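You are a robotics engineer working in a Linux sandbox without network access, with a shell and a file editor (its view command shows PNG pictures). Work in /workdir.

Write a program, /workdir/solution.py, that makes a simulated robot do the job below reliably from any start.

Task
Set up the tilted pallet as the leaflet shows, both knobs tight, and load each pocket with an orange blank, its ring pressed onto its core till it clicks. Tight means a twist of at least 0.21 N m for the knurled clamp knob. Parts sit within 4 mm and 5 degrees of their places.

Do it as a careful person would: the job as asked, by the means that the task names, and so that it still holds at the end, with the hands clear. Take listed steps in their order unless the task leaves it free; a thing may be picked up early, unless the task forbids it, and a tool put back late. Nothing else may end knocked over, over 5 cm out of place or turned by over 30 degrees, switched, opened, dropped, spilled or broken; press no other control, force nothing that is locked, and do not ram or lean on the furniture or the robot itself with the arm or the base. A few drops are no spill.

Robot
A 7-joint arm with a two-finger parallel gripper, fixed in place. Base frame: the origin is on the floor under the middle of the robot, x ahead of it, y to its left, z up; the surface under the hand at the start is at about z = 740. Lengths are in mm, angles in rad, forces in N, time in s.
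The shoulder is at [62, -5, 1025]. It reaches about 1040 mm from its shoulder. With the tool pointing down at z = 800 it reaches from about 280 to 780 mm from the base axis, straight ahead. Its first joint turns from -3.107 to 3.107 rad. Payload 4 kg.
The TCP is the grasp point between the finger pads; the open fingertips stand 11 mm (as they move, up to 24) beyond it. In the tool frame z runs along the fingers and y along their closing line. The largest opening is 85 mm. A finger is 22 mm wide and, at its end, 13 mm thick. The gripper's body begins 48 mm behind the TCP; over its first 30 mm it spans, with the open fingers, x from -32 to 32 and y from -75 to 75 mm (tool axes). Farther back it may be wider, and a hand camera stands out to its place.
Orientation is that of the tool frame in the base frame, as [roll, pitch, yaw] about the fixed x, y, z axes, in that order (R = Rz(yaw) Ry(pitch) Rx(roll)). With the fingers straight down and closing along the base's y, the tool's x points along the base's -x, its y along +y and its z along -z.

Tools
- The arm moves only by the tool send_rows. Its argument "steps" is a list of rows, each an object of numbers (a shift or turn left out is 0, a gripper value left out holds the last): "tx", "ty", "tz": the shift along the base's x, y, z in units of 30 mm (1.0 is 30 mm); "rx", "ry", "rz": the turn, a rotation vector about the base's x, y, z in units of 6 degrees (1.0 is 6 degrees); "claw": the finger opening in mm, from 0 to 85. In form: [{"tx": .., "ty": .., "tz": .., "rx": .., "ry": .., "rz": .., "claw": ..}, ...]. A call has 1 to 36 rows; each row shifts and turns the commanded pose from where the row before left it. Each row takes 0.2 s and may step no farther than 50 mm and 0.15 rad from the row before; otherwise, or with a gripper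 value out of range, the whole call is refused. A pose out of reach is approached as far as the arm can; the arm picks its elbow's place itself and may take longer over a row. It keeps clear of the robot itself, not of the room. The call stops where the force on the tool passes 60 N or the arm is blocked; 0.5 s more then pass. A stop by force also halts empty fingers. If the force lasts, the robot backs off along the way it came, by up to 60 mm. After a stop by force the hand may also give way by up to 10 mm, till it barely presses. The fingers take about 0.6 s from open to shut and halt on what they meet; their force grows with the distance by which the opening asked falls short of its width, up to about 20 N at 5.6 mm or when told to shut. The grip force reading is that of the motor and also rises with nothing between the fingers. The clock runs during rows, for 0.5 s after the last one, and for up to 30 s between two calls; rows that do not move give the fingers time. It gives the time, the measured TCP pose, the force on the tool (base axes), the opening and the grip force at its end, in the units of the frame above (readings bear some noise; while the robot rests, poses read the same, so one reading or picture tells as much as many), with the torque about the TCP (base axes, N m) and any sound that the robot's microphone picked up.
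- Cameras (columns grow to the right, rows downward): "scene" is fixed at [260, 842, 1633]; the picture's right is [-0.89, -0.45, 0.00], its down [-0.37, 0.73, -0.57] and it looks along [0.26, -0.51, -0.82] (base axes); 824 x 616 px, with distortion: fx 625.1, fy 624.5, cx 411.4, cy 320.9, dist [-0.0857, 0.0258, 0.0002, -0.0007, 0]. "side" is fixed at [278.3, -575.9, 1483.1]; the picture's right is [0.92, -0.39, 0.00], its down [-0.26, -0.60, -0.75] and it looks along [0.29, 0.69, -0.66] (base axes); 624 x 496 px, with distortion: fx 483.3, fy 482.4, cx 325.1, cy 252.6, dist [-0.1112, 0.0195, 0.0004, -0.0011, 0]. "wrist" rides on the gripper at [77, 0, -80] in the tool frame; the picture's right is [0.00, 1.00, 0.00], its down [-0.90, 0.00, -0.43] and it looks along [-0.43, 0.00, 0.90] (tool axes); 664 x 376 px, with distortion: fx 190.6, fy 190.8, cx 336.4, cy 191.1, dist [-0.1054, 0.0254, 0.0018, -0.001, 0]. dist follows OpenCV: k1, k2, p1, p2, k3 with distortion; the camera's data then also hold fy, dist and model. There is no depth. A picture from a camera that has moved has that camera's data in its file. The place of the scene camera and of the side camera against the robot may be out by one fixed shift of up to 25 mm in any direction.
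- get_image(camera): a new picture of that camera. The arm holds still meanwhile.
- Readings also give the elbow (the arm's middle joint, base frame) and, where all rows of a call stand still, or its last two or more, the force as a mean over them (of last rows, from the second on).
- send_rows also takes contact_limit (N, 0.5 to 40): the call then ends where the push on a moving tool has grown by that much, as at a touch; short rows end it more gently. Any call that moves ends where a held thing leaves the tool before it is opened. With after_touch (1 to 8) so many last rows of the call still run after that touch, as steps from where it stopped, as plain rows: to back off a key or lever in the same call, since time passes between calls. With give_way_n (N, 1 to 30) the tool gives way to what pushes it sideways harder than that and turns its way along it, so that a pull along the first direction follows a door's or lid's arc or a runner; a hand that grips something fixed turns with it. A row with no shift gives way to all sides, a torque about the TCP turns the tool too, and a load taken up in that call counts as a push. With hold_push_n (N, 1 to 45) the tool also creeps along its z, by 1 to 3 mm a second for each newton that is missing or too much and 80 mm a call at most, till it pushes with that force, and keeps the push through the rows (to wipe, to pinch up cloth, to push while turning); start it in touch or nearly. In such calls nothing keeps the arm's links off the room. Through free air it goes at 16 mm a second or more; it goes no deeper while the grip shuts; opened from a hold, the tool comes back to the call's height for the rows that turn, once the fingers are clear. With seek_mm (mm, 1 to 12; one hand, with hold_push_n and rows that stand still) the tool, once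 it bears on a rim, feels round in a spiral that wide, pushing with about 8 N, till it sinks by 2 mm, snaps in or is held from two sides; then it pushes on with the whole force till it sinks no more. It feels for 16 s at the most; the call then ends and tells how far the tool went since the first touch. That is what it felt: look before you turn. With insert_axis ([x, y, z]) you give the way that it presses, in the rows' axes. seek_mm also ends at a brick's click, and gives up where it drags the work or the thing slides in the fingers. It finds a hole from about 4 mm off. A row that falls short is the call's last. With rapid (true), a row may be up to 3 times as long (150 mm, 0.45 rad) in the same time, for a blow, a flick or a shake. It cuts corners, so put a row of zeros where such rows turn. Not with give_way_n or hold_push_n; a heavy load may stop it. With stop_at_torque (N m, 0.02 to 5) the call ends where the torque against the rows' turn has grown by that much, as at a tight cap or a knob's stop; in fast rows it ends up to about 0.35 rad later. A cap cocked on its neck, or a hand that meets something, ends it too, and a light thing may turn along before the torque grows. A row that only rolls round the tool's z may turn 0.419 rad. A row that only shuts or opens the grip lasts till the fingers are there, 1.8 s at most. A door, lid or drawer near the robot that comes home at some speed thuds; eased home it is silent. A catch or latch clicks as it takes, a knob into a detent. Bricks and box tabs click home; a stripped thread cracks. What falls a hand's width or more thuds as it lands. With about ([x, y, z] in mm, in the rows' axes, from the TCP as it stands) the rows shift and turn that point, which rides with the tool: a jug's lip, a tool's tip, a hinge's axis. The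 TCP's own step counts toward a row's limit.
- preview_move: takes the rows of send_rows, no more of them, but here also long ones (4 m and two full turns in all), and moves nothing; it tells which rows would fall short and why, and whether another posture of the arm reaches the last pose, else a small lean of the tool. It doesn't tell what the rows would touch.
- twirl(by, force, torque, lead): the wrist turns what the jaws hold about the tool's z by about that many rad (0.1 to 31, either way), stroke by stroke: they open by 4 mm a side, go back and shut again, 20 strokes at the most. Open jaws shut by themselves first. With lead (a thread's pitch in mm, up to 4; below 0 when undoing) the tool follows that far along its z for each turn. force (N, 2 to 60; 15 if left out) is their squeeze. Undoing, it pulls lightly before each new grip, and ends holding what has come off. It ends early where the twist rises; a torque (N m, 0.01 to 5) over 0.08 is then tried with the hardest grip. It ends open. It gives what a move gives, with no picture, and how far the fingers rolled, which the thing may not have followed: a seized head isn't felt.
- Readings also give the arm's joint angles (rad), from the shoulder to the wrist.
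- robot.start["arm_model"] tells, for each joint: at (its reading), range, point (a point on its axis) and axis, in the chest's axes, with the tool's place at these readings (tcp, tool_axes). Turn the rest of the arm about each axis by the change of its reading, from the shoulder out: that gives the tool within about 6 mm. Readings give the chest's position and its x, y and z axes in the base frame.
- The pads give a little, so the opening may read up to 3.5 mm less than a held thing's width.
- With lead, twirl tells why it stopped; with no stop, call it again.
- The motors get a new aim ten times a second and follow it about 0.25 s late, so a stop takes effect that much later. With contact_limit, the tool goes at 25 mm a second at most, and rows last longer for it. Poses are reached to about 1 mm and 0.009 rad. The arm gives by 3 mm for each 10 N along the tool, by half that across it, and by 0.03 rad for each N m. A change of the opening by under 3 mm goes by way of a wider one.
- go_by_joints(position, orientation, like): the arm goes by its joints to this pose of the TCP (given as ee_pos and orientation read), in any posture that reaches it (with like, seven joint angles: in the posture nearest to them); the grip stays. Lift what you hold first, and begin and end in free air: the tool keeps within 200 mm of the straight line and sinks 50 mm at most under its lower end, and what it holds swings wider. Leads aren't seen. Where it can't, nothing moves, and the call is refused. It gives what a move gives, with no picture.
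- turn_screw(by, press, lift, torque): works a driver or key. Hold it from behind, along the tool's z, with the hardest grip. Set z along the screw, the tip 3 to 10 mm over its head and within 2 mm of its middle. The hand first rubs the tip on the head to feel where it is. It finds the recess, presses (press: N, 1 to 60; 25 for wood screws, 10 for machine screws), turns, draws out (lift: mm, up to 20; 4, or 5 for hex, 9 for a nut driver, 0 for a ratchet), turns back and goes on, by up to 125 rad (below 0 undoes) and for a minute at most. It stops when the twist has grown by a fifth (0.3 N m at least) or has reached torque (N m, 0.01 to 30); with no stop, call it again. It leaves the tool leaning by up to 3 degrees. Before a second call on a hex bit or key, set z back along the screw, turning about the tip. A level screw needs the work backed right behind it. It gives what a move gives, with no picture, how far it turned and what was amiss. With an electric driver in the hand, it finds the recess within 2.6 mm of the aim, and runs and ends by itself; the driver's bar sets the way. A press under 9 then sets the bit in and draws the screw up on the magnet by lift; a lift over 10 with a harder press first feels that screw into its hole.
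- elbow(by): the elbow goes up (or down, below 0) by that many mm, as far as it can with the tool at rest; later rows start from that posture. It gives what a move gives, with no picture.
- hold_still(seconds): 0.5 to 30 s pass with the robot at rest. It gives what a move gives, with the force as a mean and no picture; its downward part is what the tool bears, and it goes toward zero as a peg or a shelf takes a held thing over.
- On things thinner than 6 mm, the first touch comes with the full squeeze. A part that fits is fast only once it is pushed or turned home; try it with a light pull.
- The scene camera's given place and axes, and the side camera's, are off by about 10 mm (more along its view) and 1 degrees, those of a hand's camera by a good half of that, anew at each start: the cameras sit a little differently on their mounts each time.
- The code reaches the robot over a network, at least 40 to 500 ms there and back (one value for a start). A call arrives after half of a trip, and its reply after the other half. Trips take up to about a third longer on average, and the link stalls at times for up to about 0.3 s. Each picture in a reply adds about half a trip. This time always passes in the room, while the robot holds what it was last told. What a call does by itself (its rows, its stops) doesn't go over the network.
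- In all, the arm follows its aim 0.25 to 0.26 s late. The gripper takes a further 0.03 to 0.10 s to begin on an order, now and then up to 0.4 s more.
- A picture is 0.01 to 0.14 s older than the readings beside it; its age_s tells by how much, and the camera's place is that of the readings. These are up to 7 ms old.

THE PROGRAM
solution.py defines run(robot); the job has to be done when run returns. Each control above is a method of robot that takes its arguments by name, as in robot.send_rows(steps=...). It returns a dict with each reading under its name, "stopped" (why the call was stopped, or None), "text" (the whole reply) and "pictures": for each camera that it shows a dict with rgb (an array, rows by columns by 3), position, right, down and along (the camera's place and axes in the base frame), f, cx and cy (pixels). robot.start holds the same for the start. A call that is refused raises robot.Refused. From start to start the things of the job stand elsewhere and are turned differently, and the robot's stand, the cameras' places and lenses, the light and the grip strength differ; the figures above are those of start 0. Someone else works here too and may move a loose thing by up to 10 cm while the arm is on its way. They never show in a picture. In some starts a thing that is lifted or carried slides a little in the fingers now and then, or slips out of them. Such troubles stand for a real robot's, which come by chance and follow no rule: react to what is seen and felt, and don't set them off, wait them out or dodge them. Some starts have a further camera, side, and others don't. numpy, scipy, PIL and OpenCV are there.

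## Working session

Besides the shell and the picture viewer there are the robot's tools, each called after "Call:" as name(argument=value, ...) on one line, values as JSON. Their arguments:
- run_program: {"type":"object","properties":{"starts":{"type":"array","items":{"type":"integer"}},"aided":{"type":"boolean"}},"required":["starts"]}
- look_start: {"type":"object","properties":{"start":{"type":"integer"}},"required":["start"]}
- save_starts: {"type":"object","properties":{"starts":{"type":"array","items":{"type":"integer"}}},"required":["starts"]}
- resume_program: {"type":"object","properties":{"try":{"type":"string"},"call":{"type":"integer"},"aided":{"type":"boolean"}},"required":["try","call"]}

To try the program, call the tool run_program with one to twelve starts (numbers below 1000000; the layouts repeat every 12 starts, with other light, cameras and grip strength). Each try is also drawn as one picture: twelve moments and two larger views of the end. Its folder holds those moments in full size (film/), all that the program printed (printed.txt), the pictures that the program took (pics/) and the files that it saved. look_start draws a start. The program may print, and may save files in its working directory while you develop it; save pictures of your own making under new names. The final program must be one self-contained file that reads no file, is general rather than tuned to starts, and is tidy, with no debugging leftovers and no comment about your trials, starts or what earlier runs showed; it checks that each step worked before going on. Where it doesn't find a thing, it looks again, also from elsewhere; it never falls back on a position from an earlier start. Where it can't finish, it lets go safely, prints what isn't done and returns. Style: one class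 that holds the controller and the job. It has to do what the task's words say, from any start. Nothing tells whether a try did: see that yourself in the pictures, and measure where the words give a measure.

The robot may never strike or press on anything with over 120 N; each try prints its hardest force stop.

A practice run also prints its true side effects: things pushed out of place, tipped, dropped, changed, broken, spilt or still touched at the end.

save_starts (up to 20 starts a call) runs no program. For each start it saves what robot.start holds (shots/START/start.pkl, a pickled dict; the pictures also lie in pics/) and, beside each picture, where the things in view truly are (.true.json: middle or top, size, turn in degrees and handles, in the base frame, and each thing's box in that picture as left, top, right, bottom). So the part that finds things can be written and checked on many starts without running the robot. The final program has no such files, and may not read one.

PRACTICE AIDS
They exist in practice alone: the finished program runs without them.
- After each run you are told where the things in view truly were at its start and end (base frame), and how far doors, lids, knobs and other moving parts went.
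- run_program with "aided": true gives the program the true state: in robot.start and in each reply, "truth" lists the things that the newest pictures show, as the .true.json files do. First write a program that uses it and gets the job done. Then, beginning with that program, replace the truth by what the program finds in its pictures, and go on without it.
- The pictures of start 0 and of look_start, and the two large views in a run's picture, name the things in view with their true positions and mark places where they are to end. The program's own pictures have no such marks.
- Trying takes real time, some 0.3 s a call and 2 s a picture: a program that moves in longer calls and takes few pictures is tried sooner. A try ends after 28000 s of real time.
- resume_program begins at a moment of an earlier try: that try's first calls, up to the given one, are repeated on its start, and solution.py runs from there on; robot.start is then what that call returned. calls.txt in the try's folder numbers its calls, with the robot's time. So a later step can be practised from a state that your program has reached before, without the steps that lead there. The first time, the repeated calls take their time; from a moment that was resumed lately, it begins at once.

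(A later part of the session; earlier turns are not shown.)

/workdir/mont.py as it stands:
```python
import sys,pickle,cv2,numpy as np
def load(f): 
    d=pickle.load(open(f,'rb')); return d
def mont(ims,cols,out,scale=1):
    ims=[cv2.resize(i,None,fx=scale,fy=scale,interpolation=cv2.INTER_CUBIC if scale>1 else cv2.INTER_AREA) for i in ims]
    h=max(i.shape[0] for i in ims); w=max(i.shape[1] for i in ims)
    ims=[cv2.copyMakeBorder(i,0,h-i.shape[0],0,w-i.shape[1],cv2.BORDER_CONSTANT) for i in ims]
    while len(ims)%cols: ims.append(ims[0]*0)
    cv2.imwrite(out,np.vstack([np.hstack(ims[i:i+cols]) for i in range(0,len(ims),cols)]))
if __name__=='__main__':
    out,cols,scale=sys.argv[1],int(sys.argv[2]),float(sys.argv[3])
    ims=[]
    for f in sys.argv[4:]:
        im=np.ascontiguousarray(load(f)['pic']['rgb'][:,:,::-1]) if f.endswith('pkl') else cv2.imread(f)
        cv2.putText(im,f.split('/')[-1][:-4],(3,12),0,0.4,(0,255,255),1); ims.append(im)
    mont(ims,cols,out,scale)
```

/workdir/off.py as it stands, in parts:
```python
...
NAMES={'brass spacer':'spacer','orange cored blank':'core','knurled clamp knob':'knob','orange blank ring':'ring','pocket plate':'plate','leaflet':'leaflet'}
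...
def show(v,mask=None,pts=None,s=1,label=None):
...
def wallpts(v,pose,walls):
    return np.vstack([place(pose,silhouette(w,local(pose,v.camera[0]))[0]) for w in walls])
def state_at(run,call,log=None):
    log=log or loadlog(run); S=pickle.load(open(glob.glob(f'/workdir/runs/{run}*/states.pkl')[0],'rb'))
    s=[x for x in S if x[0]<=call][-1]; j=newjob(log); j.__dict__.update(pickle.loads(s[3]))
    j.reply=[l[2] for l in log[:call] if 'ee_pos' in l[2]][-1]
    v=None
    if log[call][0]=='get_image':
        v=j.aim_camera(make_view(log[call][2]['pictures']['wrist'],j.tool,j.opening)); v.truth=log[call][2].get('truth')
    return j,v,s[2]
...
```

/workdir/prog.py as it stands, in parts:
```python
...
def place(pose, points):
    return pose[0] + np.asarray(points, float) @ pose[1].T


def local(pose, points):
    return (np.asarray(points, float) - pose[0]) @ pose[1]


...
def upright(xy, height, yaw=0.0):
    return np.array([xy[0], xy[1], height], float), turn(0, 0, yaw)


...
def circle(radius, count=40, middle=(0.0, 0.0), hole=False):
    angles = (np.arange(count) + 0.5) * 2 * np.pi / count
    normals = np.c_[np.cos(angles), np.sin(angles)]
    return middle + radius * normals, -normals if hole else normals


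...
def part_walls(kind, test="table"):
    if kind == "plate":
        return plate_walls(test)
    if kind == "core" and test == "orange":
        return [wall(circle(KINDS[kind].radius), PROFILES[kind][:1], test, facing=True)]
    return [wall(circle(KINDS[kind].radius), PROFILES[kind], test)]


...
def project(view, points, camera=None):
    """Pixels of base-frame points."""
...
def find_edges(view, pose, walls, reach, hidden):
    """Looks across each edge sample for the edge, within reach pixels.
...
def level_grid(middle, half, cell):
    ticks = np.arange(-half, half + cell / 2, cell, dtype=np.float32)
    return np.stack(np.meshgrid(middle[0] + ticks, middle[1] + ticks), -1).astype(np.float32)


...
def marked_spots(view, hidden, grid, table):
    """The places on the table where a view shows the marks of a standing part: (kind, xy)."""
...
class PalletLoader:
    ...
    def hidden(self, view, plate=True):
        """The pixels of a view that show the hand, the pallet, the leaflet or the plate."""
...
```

```bash
cd /workdir && cat src/d_plan.py src/e_job.py
```

```text
    # ------------------------------------------------------------ planning

    def place_of(self, kind, index):
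        """The pose in which a part is to sit; the pockets go with the plate, a ring with its core."""
        origin = np.array(KINDS[kind].places[index])
        below = self.seated.get({"core": ("plate", 0), "ring": ("core", index)}.get(kind))
        if below:
            origin[:2] = local(self.pallet, place(below.pose, (*origin[:2] * (kind == "core"), 0)))[:2]
        return place(self.pallet, origin), self.pallet[1]

    def strain(self, tools, opening, without=None):
        """A cost for tool poses that are near the end of reach or near things; infinite if one won't do."""
        spare, roll = min(map(self.spare_reach, tools)), abs(self.bearing(tools[0])[3])
        if spare < 0 or roll > WRIST_ROLL:
            return np.inf
        cloud = hand_points(opening)
        points = np.vstack([place(tool, cloud) for tool in tools])
        gap = self.gap(points, without)
        if gap < 1.5 or points[:, 2].min() < self.table + 1:
            return np.inf
        return 4 * roll ** 2 + 0.5 * max(25 - spare, 0) + 4 * max(9 - gap, 0) + 0.3 * max(20 - gap, 0)

    def plan_seating(self, kind, grip, seat, width):
        """The cost and the pose of the best turn of a seat about its axis, for a part held at grip."""
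        below = [part for part in self.seated.values() if np.linalg.norm(part.pose[0] - seat[0]) < 45]
        without = self.plate if kind == "plate" else below[0] if kind == "ring" and below else None
        best = (np.inf, None)
        for spin in np.arange(1 if kind == "plate" else 24) * 15 * DEG:
            turned = seat[0], seat[1] @ turn(0, 0, spin)
            tool = compose(turned, invert(grip))
            if 4 * self.bearing(tool)[3] ** 2 < best[0]:
                tools = [shifted(tool, height * seat[1][:, 2]) for height in (0, 15, 30, KINDS[kind].entry + HOVER)]
                best = min(best, (self.strain(tools, width + 10, without), turned), key=lambda choice: choice[0])
        return best

    @staticmethod
    def grasps(part):
        """The ways to take a part from above: (cost, tool pose, width)."""
        size = KINDS[part.kind]
        if part.kind == "plate":
            turns = [(k * np.pi / 2, (0, HANDLE_Y), 2 * HANDLE_HALF[1 - k % 2], 0) for k in range(4)]
        else:
            turns = [(k * 15 * DEG, (0, 0), size.width, aside) for k in range(24) for aside in (0, -3, 3, -6, 6)]
        for lean in np.array([0, 7, -7, 14, -14, 21, -21, 28, -28, 35, -35]) * DEG:
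            for yaw, middle, width, aside in turns:
                tips = np.r_[middle + (aside + 10 * np.sin(lean)) * np.array([np.cos(yaw), np.sin(yaw)]),
                             size.tips + 11 * abs(np.sin(lean))]
                cost = 40 * abs(lean) + 12 * (lean < 0) + 6 * abs(aside)
                if part.kind == "knob" and (lean or aside):
                    cost += REGRASP_COST
                yield cost, compose(part.pose, backed((tips, tool_axes(yaw, lean)), fingertip(width))), width

    def grasp_strain(self, part, tool, width):
        way = [backed(tool, distance) for distance in (0, 15, 30, STAND_OFF)]
        return self.strain(way + [shifted(tool, height * UP) for height in (15, 30, 70)], width + 14, part)

    def plan_grasp(self, part, seat, avoid=()):
        """The best grasp on a part as (cost, tool pose, width). avoid lists tool axes that failed."""
        best = (np.inf, None, None)
        for cost, tool, width in sorted(self.grasps(part), key=lambda grasp: grasp[0]):
            if cost >= best[0]:
                break
            cost += 30 * sum(np.linalg.norm(turn_between(axes, tool[1])) < 0.6 for axes in avoid)
            if cost + 4 * self.bearing(tool)[3] ** 2 >= best[0]:
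                continue
            cost += self.grasp_strain(part, tool, width)
            if cost >= best[0]:
                continue
            if part.kind == "plate":
                cost += min(self.plan_seating("plate", compose(invert(tool), part.pose), seat, width)[0], REGRASP_COST)
            else:
                sight = np.linspace(part.pose[0] + 8 * UP, place(backed(tool, STAND_OFF), CAMERA), 25)
                cost += 5 * np.clip(KINDS[part.kind].radius / 2 + 3 - self.gap(sight[3:], part), 0, 12)
            best = min(best, (cost, tool, width), key=lambda choice: choice[0])
        return best

    def free_spot(self, seat):
        """A clear place on the table for the held part, from where it can be taken to its seat."""
        held = self.held
        body = body_points(held.kind)
        spots = [self.pose_at((azimuth, radius, self.table - self.shoulder[2], 0, 0, 0))[0]
                 for azimuth in np.arange(-90, 130, 4) * DEG for radius in range(400, 681, 35)]
        for spot in sorted(spots, key=lambda spot: np.linalg.norm(spot - self.tool[0])):
            ahead = self.bearing((spot, TOOL_DOWN))[0] - np.pi / 2
            for yaw in ahead + np.array([0, 45, -45, 90, -90, 135, -135] if held.kind == "plate" else [0]) * DEG:
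                part = SimpleNamespace(kind=held.kind, pose=upright(spot, self.table, yaw))
                points = place(part.pose, body)
                if self.on_table(points, 25).all() and self.gap(points) > 25:
                    cost, pose = self.plan_seating(held.kind, held.pose, part.pose, held.width)
                    if cost < np.inf and self.plan_grasp(part, seat)[0] < REGRASP_COST:
                        return pose
        raise RuntimeError(f"there is no free place to take a new grip on the {held.kind}")

    # ------------------------------------------------------------ handling

    def holding(self):
        """Whether the fingers still stand as wide as the part that they took."""
        if self.held and abs(self.opening - self.held.width) > 5:
            self.held = None
        return self.held is not None

    def go(self, goal, claw=None):
        """Travels to a pose, by another posture if need be. False if the load was lost on the way."""
        loaded = self.held is not None
        for _ in range(3):
            arrived = self.travel(goal, claw)
            if loaded and not self.holding():
                return False
            if arrived:
                return True
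            bearing = self.bearing(self.aim)
            bearing[2] = max(bearing[2], self.table + 250 - self.shoulder[2])
            self.make_room(bearing, hand_points(85))
            self.send([self.pose_at(bearing)])
            self.take_posture(self.pose_at(bearing))
        raise RuntimeError("the arm can't get to where it has to be")

    def see_again(self, part):
        """The part as the camera now shows it from close by, or None; what is round it is noted too."""
        view = self.look()
        if part.kind == "plate":
            self.note_plate([view], part.pose[0], 320)
            self.note_parts(view, part.pose[0], 260)
            return self.plate
        found = [other for other in self.note_parts(view, part.pose[0], 190) if other.kind == part.kind]
        seen = min(found, key=lambda other: np.linalg.norm(other.pose[0] - part.pose[0]), default=None)
        self.forget(part, seen)
        if seen:
            self.loose.append(seen)
        return seen

    def take(self, part, tool, width):
        """Goes down over a part, grips it and lifts it. True if it came along."""
        if self.send([tool], stride=5, contact_limit=6) or np.linalg.norm(self.tool[0] - tool[0]) < 5:
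            self.settle(tool, within=0.8)
            self.grip(0)
            if abs(self.opening - width) < 4:
                planned, measured = (compose(invert(pose), part.pose) for pose in (tool, self.tool))
                grip = np.array([measured[0][0], planned[0][1], measured[0][2]]), planned[1]
                self.held = SimpleNamespace(kind=part.kind, pose=grip, width=width)
                self.forget(part)
                self.send([shifted(self.aim, 30 * UP)], stride=8)
                return self.holding()
            self.grip(max(width, self.opening) + 14)
        self.send([backed(tool, STAND_OFF)], stride=20)
        return False

    def fetch(self, kind, seat):
        """Picks a part of this kind from the table, after a last look at it from just above."""
        avoid = []
        for _ in range(12):
            self.search(kind)
            plans = [(self.plan_grasp(part, seat, avoid), part) for part in self.candidates(kind)]
            (cost, tool, width), part = min(plans, key=lambda plan: plan[0][0])
            if tool is None:
                raise RuntimeError(f"there is no way to grip a {kind}")
            self.go(backed(tool, STAND_OFF), claw=width + 14)
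            seen = self.see_again(part)
            if seen:
                moved = np.linalg.norm(seen.pose[0] - part.pose[0]) + 60 * abs(wrap(yaw_of(seen.pose) - yaw_of(part.pose)))
                tool = compose(seen.pose, compose(invert(part.pose), tool))
                if moved > 8 or self.grasp_strain(seen, tool, width) == np.inf:
                    continue
                if self.take(seen, tool, width):
                    return
            avoid.append(tool[1])
        raise RuntimeError(f"no {kind} could be picked up")

    def tool_over(self, seat, height):
        """The tool pose that has the held part so high over a seat."""
        return compose(shifted(seat, height * seat[1][:, 2]), invert(self.held.pose))

    def height_over(self, seat):
        return local(seat, place(self.tool, self.held.pose[0]))[2]

    def release(self, seat):
        """Lets the held part go and draws the hand clear of it. Gives the part."""
        part = SimpleNamespace(kind=self.held.kind, pose=seat, merit=0.0)
        self.grip(self.held.width + 10)
        self.held = None
        self.send([shifted(self.aim, 45 * seat[1][:, 2])], stride=15, rest=1)
        return part

    def set_down(self, seat):
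        """Puts the held part on the table, to take a better grip on it."""
        spot = self.free_spot(seat)
        if self.go(self.tool_over(spot, 25)):
            self.send([self.tool_over(spot, -8)], stride=2, contact_limit=4)
            if self.holding():
                part = self.release(spot)
                if part.kind == "plate":
                    self.plate = part
                else:
                    self.loose.append(part)

    def feel(self, seat, force, width):
        """Lets the held part feel round on a rim till it finds its way down."""
        self.send([], rest=4, hold_push_n=force, seek_mm=width, insert_axis=(-seat[1][:, 2]).tolist())

    def insert(self, seat):
        """Lowers the held part onto its seat. True if it got as far as it can go by a push."""
        kind = self.held.kind
        size = KINDS[kind]
        above = self.tool_over(seat, size.entry + 5)
        self.send([above])
        if kind == "plate":
            self.settle(above, level=0.007)
        else:
            self.settle(above, self.held.pose[0])
        self.heard = ""
        for push in size.push * np.array([1, 1.5, 2]):
            if not self.holding():
                return False
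            self.send([self.tool_over(seat, -4)], stride=2, contact_limit=float(push))
            if self.holding() and self.height_over(seat) > size.entry - 3:
                self.feel(seat, 6 if kind == "knob" else 8, 4)
            if not self.holding():
                return False
            height = self.height_over(seat)
            if kind == "knob":
                return abs(height - size.entry) < 5
            if "snap" in self.heard if kind == "ring" else height < 2.5:
                return True
        return kind in ("spacer", "core") and height < size.entry - 6

    def tighten(self, seat):
        """Screws the knob on the stud down till the twist has risen to KNOB_TWIST. True if it has."""
        rolled = 0.0
        for _ in range(8):
            self.call("twirl", by=25.0, force=15.0, torque=KNOB_TWIST, lead=THREAD_PITCH)
            self.aim = self.tool
            rolled += self.reply.get("fingers rolled", 0.0)
            if self.reply["stopped"]:
                break
            height = max(KINDS["knob"].entry - rolled * THREAD_PITCH / (2 * np.pi), 1.0)
            axes = turn(swing(self.tool[1][:, 2], -seat[1][:, 2])) @ self.tool[1]
            self.send([(self.tool_over(seat, height)[0], axes)])
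            self.settle(self.aim, within=0.9)
        return "torque asked" in str(self.reply["stopped"])

    def fit(self, kind, index):
        """One step of the leaflet: brings a part to its place and makes sure that it sits there."""
        for _ in range(8):
            seat = self.place_of(kind, index)
            if not self.holding():
                self.fetch(kind, seat)
            cost, seat = self.plan_seating(kind, self.held.pose, seat, self.held.width)
            askew = np.linalg.norm(self.held.pose[0][:2]) + 25 * np.linalg.norm(self.held.pose[1][:2, 2])
            if cost == np.inf or kind == "knob" and askew > 2.5:
                self.set_down(self.place_of(kind, index))
                continue
            if not self.go(self.tool_over(seat, KINDS[kind].entry + HOVER)):
                continue
            self.check_hold()
            if not self.insert(seat):
                if self.held:
                    self.send([self.tool_over(seat, KINDS[kind].entry + HOVER)], stride=8)
                continue
            fast = self.tighten(seat) if kind == "knob" else True
            part = self.release(seat)
            pose = self.find_seated(kind, seat)
            if pose and fast:
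                part.pose = pose
                self.seated[kind, index] = part
                self.plate = part if kind == "plate" else self.plate
                return
        raise RuntimeError(f"a {kind} wouldn't go into its place")

    def run(self):
        self.survey()
        for kind, size in KINDS.items():
            for index in range(len(size.places)):
                self.fit(kind, index)
        self.go(self.overview(self.bearing((self.pallet[0], TOOL_DOWN))[0], 480), claw=85)


def run(robot):
    PalletLoader(robot).run()
```

```bash
cd /workdir && cat dev_tail.py fast.py an.py off.py t16.py t12.py; ls runs
```

```text
import pickle as _pk, time as _tm, traceback as _tb
np.set_printoptions(precision=1,suppress=True,linewidth=200)
class _Spy:
    def __init__(s, robot):
        s._r=robot; s.start=robot.start; s.Refused=robot.Refused; s.log=[('start',{},{k:v for k,v in robot.start.items() if k!='pictures'},0)]
    def __getattr__(s,name):
        f=getattr(s._r,name)
        def g(**kw):
            t=_tm.time(); r=f(**kw); s.log.append((name,kw,r,_tm.time()-t))
            if r.get('stopped') or 'heard' in r['text'] or name=='twirl':
                j=_J[0]; loc=local(j.pallet,r['ee_pos']) if j.pallet is not None and 'ee_pos' in r else ''
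                _say('     #%d'%(len(s.log)-1),name,[k for k in kw if k!='steps' and name!='twirl'],loc,'w',r.get('grip_width'),str(r.get('stopped'))[:46],[l[:48] for l in r['text'].split('\n') if l.startswith(('heard','fingers r','the tool went'))])
            return r
        return g
_J=[None]; _out=[]
def _say(*a): _out.append(' '.join(map(str,a)))
def _short(x):
    if isinstance(x,SimpleNamespace) and hasattr(x,'pose') and hasattr(x,'kind'): return '%s%s'%(x.kind,x.pose[0])
    if isinstance(x,tuple) and len(x)==2 and isinstance(x[1],np.ndarray): return str(x[0])
    if isinstance(x,(str,int,float,bool,type(None),np.bool_)): return str(x)
    return '.'
def _wrap(name):
    f=getattr(PalletLoader,name)
    def g(self,*a,**k):
        _J[0]=self; n=len(self.robot.log); self.dbg=None
        if name=='fit': _say('== fit',a,'t',self.reply['time'])
        _S.append((n,name,a,_pk.dumps({k:v for k,v in self.__dict__.items() if k not in('robot','reply','dbg')})))
        r=f(self,*a,**k); d=self.dbg; self.dbg=None
        extra=''
        if d is not None and hasattr(d,'values'): extra='%s share %.2f n %d'%(np.where(np.arange(len(d.values))>=(3 if len(d.values)==6 else 2),d.values/DEG,d.values),d.share,d.count)
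        if name=='take': b=self.bearing(a[1]); extra='lean %.0f roll %.0f w %.1f'%(np.hypot(*b[4:])/DEG,b[3]/DEG,self.opening)
        if name=='insert' and self.held: extra='at %s'%local(a[0],place(self.tool,self.held.pose[0]))
        if name=='survey': extra='%s table %.1f mount %s %s'%(self.pallet[0],self.table,self.mount[0],sorted(p.kind[0] for p in self.loose))
        if name!='fit' and not(name=='go' and r) and not(name=='search' and n==len(self.robot.log)): _say('  #%d'%n,name,*[_short(x) for x in a[:1]],'->',_short(r),extra)
        return r
    setattr(PalletLoader,name,g)
_S=[]
for _n in _WRAP if '_WRAP' in globals() else 'survey search fit go see_again take set_down insert tighten check_hold find_seated recover review press right'.split():
    if hasattr(PalletLoader,_n): _wrap(_n)
_run=run
def run(robot):
    spy=_Spy(robot); t=_tm.time()
    try: _run(spy)
    except Exception: _say(_tb.format_exc()); print(_tb.format_exc()[-300:])
    _pk.dump(spy.log,open('log.pkl','wb')); _pk.dump(_S,open('states.pkl','wb')); open('trace.txt','w').write('\n'.join(_out)+'\n')
    print('calls',len(spy.log),'real %.0f'%(_tm.time()-t),'in calls %.0f'%sum(l[3] for l in spy.log),'seated',len(_J[0].seated))

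def _tight(self, seat):
    self.call("twirl", by=3.0, force=15.0, torque=KNOB_TWIST, lead=THREAD_PITCH); self.aim=self.tool
    return True
PalletLoader.tighten=_tight
import sys,glob,re
for d in sorted(glob.glob(f'/workdir/runs/{sys.argv[1]}*')):
    try: L=open(d+'/trace.txt').read().split('\n')
    except Exception: print(d,'no trace'); continue
    print('####',d.split('/')[-1],open(d+'/printed.txt').read().strip().split('\n')[-1]); step=''
    for l in L:
        if l.startswith('=='): step=re.sub(r"[^a-z0-9]",'',l.split(' t ')[0][6:]); continue
        nums=lambda t:[float(x) for x in re.findall(r'-?\d+\.?\d*',t)]
        w=l.split()
        if len(w)<2: continue
        k=w[1]; bad=True
        if k=='survey': bad=l.count("', '")!=13
        elif k=='see_again' and '-> None' not in l:
            a,b=re.findall(r'\[(.*?)\]',l)[:2]; a,b=nums(a),nums(b); bad=abs(a[0]-b[0])+abs(a[1]-b[1])>8
        elif k in('take','insert','tighten'): bad='True' not in l
        elif k=='check_hold':
            v=nums(re.findall(r'\[(.*?)\]',l)[-1]); bad=max(map(abs,v[:3]))>1.5 or max(map(abs,v[3:]))>3 or nums(l.split('share')[1])[0]<0.6
        elif k=='find_seated' and '-> None' not in l:
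            v=nums(re.findall(r'\[(.*?)\]',l)[-1]); bad=max(map(abs,v[:2]))>2 and 'knob' not in l or nums(l.split('share')[1])[0]<0.4
        elif k=='twirl': bad=not('None' in l or 'rose to the torque' in l)
        elif k=='send_rows': bad=not(("['contact_limit']" in l and ('force on the tool c' in l or 'snap' in l) and 'thud' not in l) or ('seek_mm' in l and step.startswith('knob')))
        if bad: print(step,re.sub(r'\s+',' ',l).replace("['hold_push_n', 'seek_mm', 'insert_axis']",'seek').replace('stopped in row','row').replace("'the tool went since the first touch: ",'')[:int(sys.argv[2]) if len(sys.argv)>2 else 150])
import pickle,time,glob,sys
from prog import *
import prog
from mont import mont
np.set_printoptions(precision=2,suppress=True,linewidth=170)
NAMES={'brass spacer':'spacer','orange cored blank':'core','knurled clamp knob':'knob','orange blank ring':'ring','pocket plate':'plate','leaflet':'leaflet'}
def loadlog(run): return pickle.load(open(glob.glob(f'/workdir/runs/{run}*/log.pkl')[0],'rb'))
def newjob(log):
    class R: start=log[0][2]; Refused=RuntimeError
    return PalletLoader(R)
def views_of(log,j,which=None):
    V=[]; last=log[0][2]; n=0
    for i,(name,kw,r,_) in enumerate(log):
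        if name=='get_image':
            if which is None or n in which:
                j.reply=last
                v=j.aim_camera(make_view(r['pictures']['wrist'],j.tool,j.opening)); v.truth=r.get('truth'); v.call=i; V.append(v)
            n+=1
        elif 'ee_pos' in r: last=r
    return V
def truth_of(V):
    T={}
    for v in V:
        for t in v.truth or []: T[(NAMES[t['name']],round(t['centre'][0]/15),round(t['centre'][1]/15))]=t
    return [(k[0],np.array(t['centre']),t['yaw']) for k,t in T.items()]
def show(v,mask=None,pts=None,s=1,label=None):
    im=np.clip(v.image[:,:,::-1],0,255).astype(np.uint8).copy()
    im=cv2.resize(im,None,fx=s,fy=s,interpolation=cv2.INTER_CUBIC)
    if mask is not None:
        cs,_=cv2.findContours(cv2.resize(mask.astype(np.uint8),None,fx=s,fy=s),cv2.RETR_LIST,cv2.CHAIN_APPROX_NONE); cv2.drawContours(im,cs,-1,(255,0,255),1)
    if pts is not None:
        for p in project(v,pts):
            if abs(p).max()<2000: cv2.circle(im,(int(((p[0]+.5)*s-.5)*16),int(((p[1]+.5)*s-.5)*16)),12,(0,255,255),-1,cv2.LINE_AA,4)
    if label: cv2.putText(im,str(label),(3,12),0,0.45,(0,255,255),1)
    return im
def wallpts(v,pose,walls):
    return np.vstack([place(pose,silhouette(w,local(pose,v.camera[0]))[0]) for w in walls])
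def state_at(run,call,log=None):
    log=log or loadlog(run); S=pickle.load(open(glob.glob(f'/workdir/runs/{run}*/states.pkl')[0],'rb'))
    s=[x for x in S if x[0]<=call][-1]; j=newjob(log); j.__dict__.update(pickle.loads(s[3]))
    j.reply=[l[2] for l in log[:call] if 'ee_pos' in l[2]][-1]
    v=None
    if log[call][0]=='get_image':
        v=j.aim_camera(make_view(log[call][2]['pictures']['wrist'],j.tool,j.opening)); v.truth=log[call][2].get('truth')
    return j,v,s[2]
def changes(run):
    log=loadlog(run)
    for i,(n,kw,r,_) in enumerate(log):
        if 'left the tool' in str(r.get('stopped')):
            print(run,i,r['ee_pos'],[l for l in r['text'].split('\n') if 'heard' in l])
            prev={(t['name'],tuple(t['centre'])) for t in log[i-1][2].get('truth',[])}
            for k in (i,i+1,i+2):
                print('   ',k,[(NAMES[t['name']],t['centre'],t['tilt']) for t in log[k][2].get('truth',[]) if (t['name'],tuple(t['centre'])) not in prev])
from off import *
changes('012_start28')
log=loadlog('012_start25')
for i in range(189,198): r=log[i][2]; print(i,log[i][0],r.get('ee_pos'),r.get('grip_width'),r.get('wrist_force'),r.get('stopped'),[t['centre'] for t in r.get('truth',[]) if 'cored' in t['name'] and t['centre'][0]>700])
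ims=[]
for run,c in (('012_start25',166),('012_start25',178),('012_start28',169),('012_start30',87),('012_start28',207),('012_start28',214)):
    j,v,a=state_at(run,c)
    pose=a[0].pose if a and hasattr(a[0],'pose') else a[1] if a else compose(v.tool,j.held.pose)
    kind=a[0].kind if a and hasattr(a[0],'pose') else 'core'
    ims.append(show(v,j.hidden(v) if c<200 else v.hand,wallpts(v,pose,part_walls(kind)),label=f'{run} {c}'))
    if c<200:
        grid=level_grid(pose[0],50,2.5)
        for h,i,o,col,lo,hi in MARKS[kind]:
            sh,seen=shares(top_view([v],[j.hidden(v)],grid,j.table+h),annulus(i,o,2.5),col); print('%.2f/%.2f'%(sh[20,20],seen[20,20]),end=' ')
        print()
mont(ims,3,'v/m.png')
from off import *
cal=pickle.load(open('cal.pkl','rb')); err={k:[] for k in KINDS}
for s in range(24,36):
    log=loadlog(f'010_start{s}'); j=newjob(log); j.pallet,j.mount,j.table,j.table_edge,j.leaflet,j.plate=cal[s]; V=views_of(log,j)
    T=[t for t in truth_of(V) if t[0] in KINDS]; hits=np.zeros((len(T),len(V)),int); t=time.time()
    for vi,v in enumerate(V):
        for p in j.parts_in(v,v.camera[0],1.7*(v.camera[0][2]-740)):
            d=[np.linalg.norm(c[:2]-p.pose[0][:2])+100*(k!=p.kind) for k,c,_ in T]
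            if min(d)<5: hits[np.argmin(d),vi]+=1; err[p.kind].append(min(d))
            else: print('  FALSE',s,vi,p.kind,p.pose[0],'%.0f'%min(d),p.dbg,project(v,p.pose[0]))
    print(s,len(T),'%.1fs'%((time.time()-t)/len(V)),'survey misses',[(T[i][0],T[i][1][:2],hits[i].sum()) for i in range(len(T)) if not hits[i,:3].any()],'dups',(hits>1).sum())
for k,e in err.items(): print(k,len(e),np.percentile(e,[50,90,99]))
002_start6
003_start0
004_start0
005_start0
006_start0
007_start0
008_start12
008_start13
008_start14
008_start15
008_start16
008_start17
010_start24
010_start25
010_start26
010_start27
010_start28
010_start29
010_start30
010_start31
010_start32
010_start33
010_start34
010_start35
011_start24
012_start25
012_start26
012_start27
012_start28
012_start30
012_start31
```

```bash
cd /workdir && python3 an.py 01[12] 140; cat runs/011_start24/trace.txt | head -120
```

```text
#### 011_start24 calls 344 real 831 in calls 804 seated 15
spacer0  #35 send_rows seek [-121.9 32. 27.9] w 18.2 row 4: it sank and bears again, or [[7.1, -0.5,']
ring0  #245 send_rows [] [232.6 -9.8 77.1] w 0.0 row 10: the held thing left the too []
ring0  #245 go [650.1 249.9 893.4] -> False 
#### 012_start25 calls 300 real 566 in calls 524 seated 15
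  #1 survey -> None [388.8 389.5 782.3] table 740.2 mount [ -1.5 2.5 -10.9] ['c', 'c', 'c', 'c', 'k', 'k', 'r', 'r', 'r', 'r', 'r', 's', 's']
core2  #146 find_seated core -> [296.5 437.3 772.5] [-2.3 0.2 -0. ] share 0.75 n 12
core4  #166 see_again core[808.1 188.1 740.2] -> None 
core4  #167 search core -> None 
core4  #172 see_again core[808.4 188.9 740.2] -> None 
core4  #173 search core -> None 
core4  #178 see_again core[807.2 188.4 740.2] -> None 
core4  #179 search core -> None 
core4  #184 see_again core[808.2 188.7 740.2] -> None 
core4  #185 search core -> None 
core4  #191 take core[808.9 188.6 740.2] -> False lean 21 roll -44 w 50.5
core4  #198 see_again core[808.9 188.6 740.2] -> None 
core4  #199 search core -> None 
core4  #221 find_seated core -> [437.5 295.6 772.4] [-0.1 1.5 -0. ] share 0.35 n 6
#### 012_start26 calls 287 real 564 in calls 535 seated 15
ring4  #279 check_hold -> None [-0.4 -0.1 2.9 0. 0.7 0. ] share 0.93 n 28
#### 012_start27 calls 282 real 480 in calls 457 seated 15
core1  #140 find_seated core -> [517. 375.6 792.3] [ 0.2 -0.1 0. ] share 0.31 n 5
core3  #177 send_rows seek [ 0.2 -33.3 61.6] w 36.0 row 4: it sank and bears again, or [[3.3, 3.9, ']
core3  #180 find_seated core -> [437.1 366.4 772.7] [-0.3 -0.3 -0. ] share 0.31 n 5
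#### 012_start28 calls 294 real 562 in calls 528 seated 15
spacer0  #27 check_hold -> None [-0.5 0.2 -2.4 -0. 0.9 -0. ] share 1.00 n 24
core2  #153 send_rows [] [-109.5 -49.8 114.5] w 0.0 row 8: the held thing left the tool []
core2  #153 go [272.5 484.4 875.3] -> False 
core3  #169 see_again core[829.1 307.8 740. ] -> None 
core3  #170 search core -> None 
core4  #194 see_again core[827.1 309.1 739.9] -> None 
core4  #195 search core -> None 
core4  #207 check_hold -> None [0. 0. 0. 0. 0. 0.] share 0.00 n 0
core4  #211 send_rows seek [100.7 -40.8 62.5] w 36.0 row 4: it sank and bears again, or [[4.6, 2.9, ']
core4  #214 find_seated core -> [436.9 366.2 772.9] [0. 0. 0.] share 0.00 n 0
#### 012_start30 calls 274 real 533 in calls 502 seated 15
plate0  #57 check_hold -> None [ 1.2 0.9 -1.6 0.1 -0.4 -0. ] share 0.88 n 141
knob1  #87 see_again knob[447.6 295.8 739.8] -> None 
knob1  #88 search knob -> None 
core1  #138 send_rows seek [50.1 33.3 61.7] w 36.0 row 4: it sank and bears again, or [[5.4, -0.5,']
core1  #141 find_seated core -> [582.1 150.5 792.2] [-0.1 -0.4 0. ] share 0.33 n 5
core2  #155 find_seated core -> [519.1 300.6 772.5] [-2.7 0.2 -0. ] share 0.73 n 11
core3  #173 send_rows seek [ 0.7 -35.8 61.4] w 36.0 row 4: it sank and bears again, or [[3.8, -0.3,']
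core4  #193 send_rows seek [ 98.9 -33.9 61. ] w 36.0 row 4: it sank and bears again, or [[4.2, 0.7, ']
#### 012_start31 calls 277 real 516 in calls 473 seated 15
spacer0  #31 send_rows seek [-121.4 31.8 27.7] w 18.0 row 4: it sank and bears again, or [[-0.3, -1.0']
core0  #113 find_seated core -> [481.5 482.3 791.7] [-0.8 -0.2 -0. ] share 0.38 n 6
core1  #129 find_seated core -> [552.2 411.6 791.7] [-0.2 -0.6 -0. ] share 0.38 n 6
core4  #171 see_again core[809.8 311.1 739.8] -> None 
core4  #172 search core -> None 
core4  #182 check_hold -> None [0. 0. 0. 0. 0. 0.] share 0.00 n 0
core4  #190 send_rows seek [ 97.9 -41.4 63.8] w 35.6 row 4: it sank and bears again, or [[2.6, 3.1, ']
core4  #193 find_seated core -> [543.1 331.7 772.1] [0. 0. 0.] share 0.00 n 0
  #1 survey -> None [649.8 200.  782.4] table 739.8 mount [-2.5 -2.4 -6.2] ['c', 'c', 'c', 'c', 'c', 'k', 'k', 'r', 'r', 'r', 'r', 'r', 's', 's']
== fit ('spacer', 0) t 39.4
  #20 see_again spacer[673.7 -17.2 740. ] -> spacer[673.7 -16.9 739.8] 
  #21 take spacer[673.7 -16.9 739.8] -> True lean 0 roll 2 w 18.2
  #27 check_hold -> None [-0.2 -0.   0.3  0.  -0.3 -0. ] share 1.00 n 23
     #34 send_rows ['contact_limit'] [-122.5   32.7   55.5] w 18.2 stopped in row 6: the force on the tool change []
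     #35 send_rows ['hold_push_n', 'seek_mm', 'insert_axis'] [-121.9   32.    27.9] w 18.2 stopped in row 4: it sank and bears again, or  ['the tool went since the first touch: [7.1, -0.5,']
  #28 insert [681.3 322.5 792.1] -> True at [-0.6 -0.  -0.7]
  #38 find_seated spacer -> [681.3 322.5 792.1] [-0.2  0.7  0. ] share 0.60 n 24
== fit ('spacer', 1) t 81.1
  #40 see_again spacer[502.5 152.5 740. ] -> spacer[502.9 152.3 739.8] 
  #41 take spacer[502.9 152.3 739.8] -> True lean 0 roll 56 w 18.1
  #51 check_hold -> None [ 0.1 -0.1 -0.5  0.   0.2 -0. ] share 1.00 n 22
     #56 send_rows ['contact_limit'] [121.5  32.6  27.3] w 18.1 stopped in row 19: the force on the tool chang []
  #52 insert [681.4  77.5 792.1] -> True at [-1.   0.3 -0.6]
  #59 find_seated spacer -> [681.4  77.5 792.1] [-1.   0.1  0. ] share 0.68 n 27
== fit ('plate', 0) t 111.0
  #61 see_again plate[624.1 568.2 740. ] -> plate[624.1 566.9 739.8] 
  #62 take plate[624.1 566.9 739.8] -> True lean 35 roll -29 w 14.2
  #72 check_hold -> None [ 0.5 -0.3 -0.7  0.  -0.  -0.2] share 0.89 n 82
     #79 send_rows ['contact_limit'] [ 0.2 39.6 48.4] w 14.2 stopped in row 11: the force on the tool chang []
  #73 insert [645.1 200.  797.7] -> True at [-0.2 -0.   0.3]
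  #82 find_seated plate -> [645.2 200.1 797.8] [-0.2  0.1  0. ] share 0.93 n 85
== fit ('knob', 0) t 142.5
  #84 see_again knob[489.7 344.2 740. ] -> knob[489.5 344.8 739.8] 
  #85 take knob[489.5 344.8 739.8] -> True lean 0 roll 6 w 30.1
  #91 check_hold -> None [-0.8 -0.3 -0.2  0.   0.1 -0. ] share 0.81 n 21
     #93 send_rows ['contact_limit'] [-121.5   32.    53.5] w 30.1 stopped in row 5: the force on the tool change []
     #94 send_rows ['hold_push_n', 'seek_mm', 'insert_axis'] [-121.2   31.7   53.4] w 29.4 stopped in row 4: it sank and bears again, or  ['the tool went since the first touch: [-0.2, -0.2']
  #92 insert [675.7 322.5 810.5] -> True at [-0.1 -0.8  7.4]
     #95 twirl [] [-122.    32.9   51. ] w 44.4 None ['fingers rolled: 15.882']
     #102 twirl [] [-121.9   33.1   50. ] w 44.4 None ['fingers rolled: 15.533']
     #109 twirl [] [-122.    33.    49.6] w 44.4 the twist at the wrist rose to the torque aske ['fingers rolled: 6.51']
  #95 tighten [675.7 322.5 810.5] -> True 
  #112 find_seated knob -> [675.7 322.5 810.5] [-0.5 -0.1  0. ] share 1.00 n 40
== fit ('knob', 1) t 362.4
  #114 see_again knob[462.2 290.  739.8] -> knob[462.4 290.1 739.8] 
  #115 take knob[462.4 290.1 739.8] -> True lean 0 roll 39 w 29.7
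  #121 check_hold -> None [-0.7 -0.1 -0.8  0.   0.2 -0. ] share 0.93 n 25
     #128 send_rows ['contact_limit'] [122.  33.  54.] w 29.7 stopped in row 6: the force on the tool change []
  #122 insert [675.7  77.5 810.5] -> True at [-0.4  0.6  6.9]
     #130 twirl [] [121.7  33.1  50.8] w 44.5 None ['fingers rolled: 15.882']
     #134 twirl [] [122.1  33.1  51.1] w 44.5 None ['fingers rolled: 15.708']
     #141 twirl [] [122.   32.9  49.6] w 44.5 the twist at the wrist rose to the torque aske ['fingers rolled: 6.493']
  #130 tighten [675.7  77.5 810.5] -> True 
  #144 find_seated knob -> [675.7  77.5 810.5] [-0.9 -0.5  0. ] share 1.00 n 40
== fit ('core', 0) t 595.8
  #146 see_again core[500.1 219.  739.8] -> core[499.9 219.1 739.8] 
  #147 take core[499.9 219.1 739.8] -> True lean 0 roll 4 w 35.9
  #154 check_hold -> None [-0.1 -0.2 -0.1  0.2  0.1 -0. ] share 1.00 n 15
     #157 send_rows ['contact_limit'] [-49.7  32.8  61.4] w 35.9 stopped in row 15: the force on the tool chang []
  #155 insert [681.4 250.2 792.1] -> True at [-0.6  0.  -0.7]
  #160 find_seated core -> [681.4 250.2 792.1] [-0.6  0.6 -0. ] share 0.47 n 7
== fit ('core', 1) t 620.7
  #162 see_again core[509.4  36.5 739.8] -> core[509.7  36.9 739.8] 
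  #163 take core[509.7  36.9 739.8] -> True lean 0 roll -5 w 35.7
  #170 check_hold -> None [-0.1 -0.1  0.2  0.1 -0.4  0. ] share 1.00 n 16
     #177 send_rows ['contact_limit'] [49.8 34.1 61.6] w 35.7 stopped in row 15: the force on the tool chang []
  #171 insert [681.5 150.2 792.2] -> True at [ 0.7 -0.7 -0.8]
  #180 find_seated core -> [681.5 150.2 792.2] [-0.5  0.6 -0. ] share 0.50 n 8
== fit ('core', 2) t 648.9
  #182 see_again core[ 473.2 -151.4  739.8] -> core[ 473.1 -150.6  739.8] 
  #183 take core[ 473.1 -150.6  739.8] -> True lean 0 roll 5 w 36.3
  #189 check_hold -> None [-0.8  0.  -0.7 -0.  -2.6 -0. ] share 1.00 n 15
     #196 send_rows ['contact_limit'] [-100.6  -32.7   64.2] w 36.3 stopped in row 14: the force on the tool chang []
  #190 insert [618.2 300.1 772.7] -> True at [ 1.4 -0.2  1.7]
  #199 find_seated core -> [618.2 300.1 772.7] [-1.   0.1 -0. ] share 0.67 n 10
== fit ('core', 3) t 678.2
  #201 see_again core[768.6 -59.4 739.8] -> core[768.5 -59.8 739.8] 
  #202 take core[768.5 -59.8 739.8] -> True lean 7 roll 5 w 35.9
  #211 check_hold -> None [-0.1 -0.  -0.2  0.   0.   0. ] share 1.00 n 15
     #214 send_rows ['contact_limit'] [ -1.2 -34.   62.9] w 35.9 stopped in row 15: the force on the tool chang []
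  #212 insert [618.3 200.1 772.8] -> True at [ 0.4  1.2 -0.9]
  #217 find_seated core -> [618.3 200.1 772.8] [-0.2  0.2 -0. ] share 0.47 n 7
== fit ('core', 4) t 705.6
  #219 see_again core[797.5 150.6 739.8] -> core[797.6 150.8 739.8] 
  #220 take core[797.6 150.8 739.8] -> True lean 14 roll 3 w 36.1
  #227 check_hold -> None [-0.  -0.  -0.1  0.   0.   0. ] share 1.00 n 14
     #234 send_rows ['contact_limit'] [101.3 -35.   63.9] w 36.1 stopped in row 15: the force on the tool chang []
  #228 insert [618.4 100.1 772.8] -> True at [ 0.9 -0.8 -0.7]
  #237 find_seated core -> [618.4 100.1 772.8] [-1.2 -0.  -0. ] share 0.86 n 12
== fit ('ring', 0) t 733.5
  #239 see_again ring[ 469.9 -241.1  739.8] -> ring[ 470.1 -241.4  739.8] 
  #240 take ring[ 470.1 -241.4  739.8] -> True lean 0 roll 0 w 54.6
     #245 send_rows [] [232.6  -9.8  77.1] w 0.0 stopped in row 10: the held thing left the too []
  #245 go [650.1 249.9 893.4] -> False 
  #247 see_again ring[586.6 -47.  739.8] -> ring[587.6 -46.8 739.8] 
  #248 take ring[587.6 -46.8 739.8] -> True lean 0 roll 5 w 54.9
  #257 check_hold -> None [-0.  -0.1 -1.   0.   0.7 -0. ] share 0.87 n 27
     #264 send_rows ['contact_limit'] [-49.7  32.9  64.2] w 54.9 None ['heard: snap']
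  #258 insert [670.5 250.2 827.5] -> True at [-0.3 -0.  -1.4]
  #267 find_seated ring -> [670.5 250.2 827.5] [-0.1  0.2  0. ] share 0.47 n 19
== fit ('ring', 1) t 779.5
  #269 see_again ring[ 562.9 -182.8  739.8] -> ring[ 562.8 -182.6  739.8] 
  #270 take ring[ 562.8 -182.6  739.8] -> True lean 0 roll 5 w 54.8
  #276 check_hold -> None [-0.  -0.  -0.4  0.  -1.   0. ] share 1.00 n 30
     #283 send_rows ['contact_limit'] [49.4 33.4 65.2] w 54.8 None ['heard: snap']
  #277 insert [670.6 150.2 827.5] -> True at [ 0.3  0.1 -1.1]
  #286 find_seated ring -> [670.6 150.2 827.5] [0.4 0.6 0. ] share 0.53 n 21
== fit ('ring', 2) t 808.9
  #288 see_again ring[ 616.6 -212.8  739.8] -> ring[ 616.6 -212.5  739.8] 
  #289 take ring[ 616.6 -212.5  739.8] -> True lean 0 roll 6 w 55.0
  #299 check_hold -> None [ 0.3  0.1 -0.5 -0.  -2.1 -0. ] share 0.97 n 29
     #305 send_rows ['contact_limit'] [-101.1  -32.    64.9] w 55.0 None ['heard: snap']
  #300 insert [607.4 300.1 808.1] -> True at [ 0.4  0.9 -1.3]
  #308 find_seated ring -> [607.4 300.1 808.1] [ 0.5  0.5 -0. ] share 0.62 n 25
== fit ('ring', 3) t 841.0
  #310 see_again ring[ 744.8 -147.6  739.8] -> ring[ 745.  -148.   739.8] 
  #311 take ring[ 745.  -148.   739.8] -> True lean 7 roll -3 w 54.7
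  #316 check_hold -> None [ 0.4 -0.1 -0.7  0.   0.4  0. ] share 0.93 n 28
     #323 send_rows ['contact_limit'] [  0.2 -34.8  65.9] w 54.7 stopped in row 13: the force on the tool chang ['heard: snap']
  #317 insert [607.5 200.1 808.1] -> True at [-0.4  0.1 -1.2]
  #326 find_seated ring -> [607.5 200.1 808.1] [-0.4  0.5 -0. ] share 0.65 n 26
== fit ('ring', 4) t 869.5
  #328 see_again ring[ 724.2 -282.6  739.8] -> ring[ 724.5 -282.8  739.8] 
  #329 take ring[ 724.5 -282.8  739.8] -> True lean 7 roll -7 w 54.8
  #335 check_hold -> None [ 0.1 -0.2 -0.7  0.   0.   0. ] share 0.89 n 25
     #339 send_rows ['contact_limit'] [100.1 -35.7  65.9] w 54.8 None ['heard: snap']
  #336 insert [607.6 100.1 808.2] -> True at [-0.9  1.  -1.2]
  #342 find_seated ring -> [607.6 100.1 808.2] [-0.4  0.7 -0. ] share 0.68 n 27
```

View /workdir/start0/pics/000_scene.png

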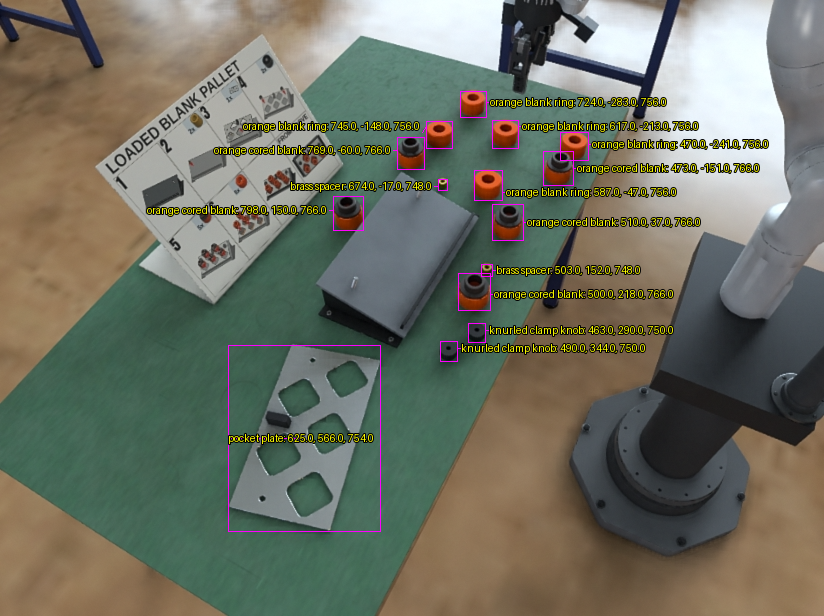

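```bash
cd /workdir && cat > t17.py <<'E'
from off import *
ims=[]
for run,c in (('012_start25',166),('012_start25',178),('012_start28',169),('012_start28',194),('012_start31',171),('012_start30',87)):
    j,v,a=state_at(run,c); part=a[0]; kind=part.kind
    hid=j.hidden(v)
    T=[t for t in v.truth if NAMES.get(t['name'])==kind]; t=min(T,key=lambda t:np.linalg.norm(np.array(t['centre'][:2])-part.pose[0][:2]))
    pose=upright(t['centre'],j.table)
    spots=[(k,xy) for k,xy in marked_spots(v,hid,level_grid(part.pose[0],60,2.5),j.table)]
    print(run,c,t['centre'],spots, 'eye',local(pose,v.camera[0]))
    e=find_edges(v,pose,part_walls(kind),4,hid); print('  edges',len(e[0]),e[3], np.round(((project(v,place(pose,e[0]))-e[1])*e[2]).sum(1),1))
    im=show(v,hid,wallpts(v,pose,part_walls(kind)),s=4)
    for p in e[1]: cv2.circle(im,(int((p[0]+.5)*4),int((p[1]+.5)*4)),2,(0,0,255),-1)
    m=(project(v,pose[0]+[0,0,20])*4).astype(int); y0,x0=max(m[1]-200,0),max(m[0]-200,0)
    ims.append(im[y0:y0+400,x0:x0+400])
mont(ims,3,'v/m.png')
E
python3 t17.py
```

```text
012_start25 166 [808.0, 188.0, 766.0] [('core', array([808.09, 188.15]))] eye [ 11.85   5.38 237.79]
  edges 40 40 [-0.7 -1.1 -1.1 -1.2 -1.4 -1.4 -1.6 -1.7 -2.  -1.9 -1.8 -1.6 -1.6 -1.7 -1.7 -1.6 -1.4 -1.5 -1.5 -1.3  0.4 -1.  -0.8 -0.5 -0.1 -0.4 -0.3 -0.1 -0.  -0.  -0.   0.4  0.3
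 -0.2 -0.  -0.2 -0.4 -0.5 -0.6 -0.6]
012_start25 178 [808.0, 188.0, 766.0] [('core', array([807.18, 188.43]))] eye [ -7.19  -6.81 239.1 ]
  edges 40 40 [-1.  -1.  -1.1 -1.3 -1.4 -1.3  0.2 -0.1 -1.5 -1.8 -1.6 -1.7 -1.9 -1.7 -1.6 -1.5 -1.  -1.2 -1.2 -1.  -0.9 -0.9 -0.6 -0.6 -0.3 -0.3 -0.   0.  -0.1 -0.  -0.   0.   0.1
 -0.2 -0.3 -0.5 -0.2 -0.5 -0.9 -1. ]
012_start28 169 [831.0, 310.0, 766.0] [('core', array([829.11, 307.81]))] eye [ -2.4  -12.27 212.8 ]
  edges 40 40 [ 0.1  0.   0.4  0.1  0.2  0.2  0.6  0.  -0.1  0.2 -0.  -0.4 -0.8 -0.6 -0.9 -1.2 -1.4 -1.5 -1.9 -1.9 -2.2 -2.  -2.2 -2.5 -2.5 -2.3 -2.6 -2.4 -2.3 -2.2 -2.1 -1.6 -1.7
 -1.5 -1.3 -1.1 -1.  -0.6 -0.5 -0.1]
012_start28 194 [831.0, 310.0, 766.0] [('core', array([829.56, 309.09]))] eye [ -4.74 -11.21 212.3 ]
  edges 40 40 [-0.2  0.1 -0.   0.2  0.8  0.8  0.4  0.2  0.   0.3  0.2  0.  -0.2 -0.5 -0.9 -1.  -1.4 -1.6 -1.7 -1.9 -2.  -2.3 -2.6 -2.2 -2.4 -2.5 -2.3 -2.6 -2.5 -2.2 -2.1 -1.9 -1.8
 -1.6 -1.5 -1.2 -1.2 -0.7 -0.4 -0.4]
012_start31 171 [810.0, 311.0, 766.0] [('core', array([809.83, 311.14]))] eye [ -4.07  -3.97 225.44]
  edges 40 40 [-0.6 -0.8 -0.6 -0.5 -0.7 -1.1 -1.  -1.2 -1.1 -1.3 -1.4 -1.3 -1.4 -1.  -1.6 -1.6 -1.6 -1.5 -1.4 -1.3 -1.4 -1.3 -1.5 -1.4 -1.  -0.9 -0.7 -0.9 -0.8 -0.7 -0.7 -0.3 -0.7
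 -0.6 -0.4 -0.5 -0.5 -0.6 -0.6 -0.6]
012_start30 87 [448.0, 295.0, 750.0] [('knob', array([450.13, 295.83]))] eye [-76.8   -0.81 170.6 ]
  edges 23 30 [-0.5 -0.3 -0.1 -0.3 -0.5 -0.2 -0.7  2.2  1.8  4.   4.1  1.4 -0.2  0.  -0.3  2.2 -0.  -0.6  0.6 -0.2 -0.7 -0.3 -0.6]
```

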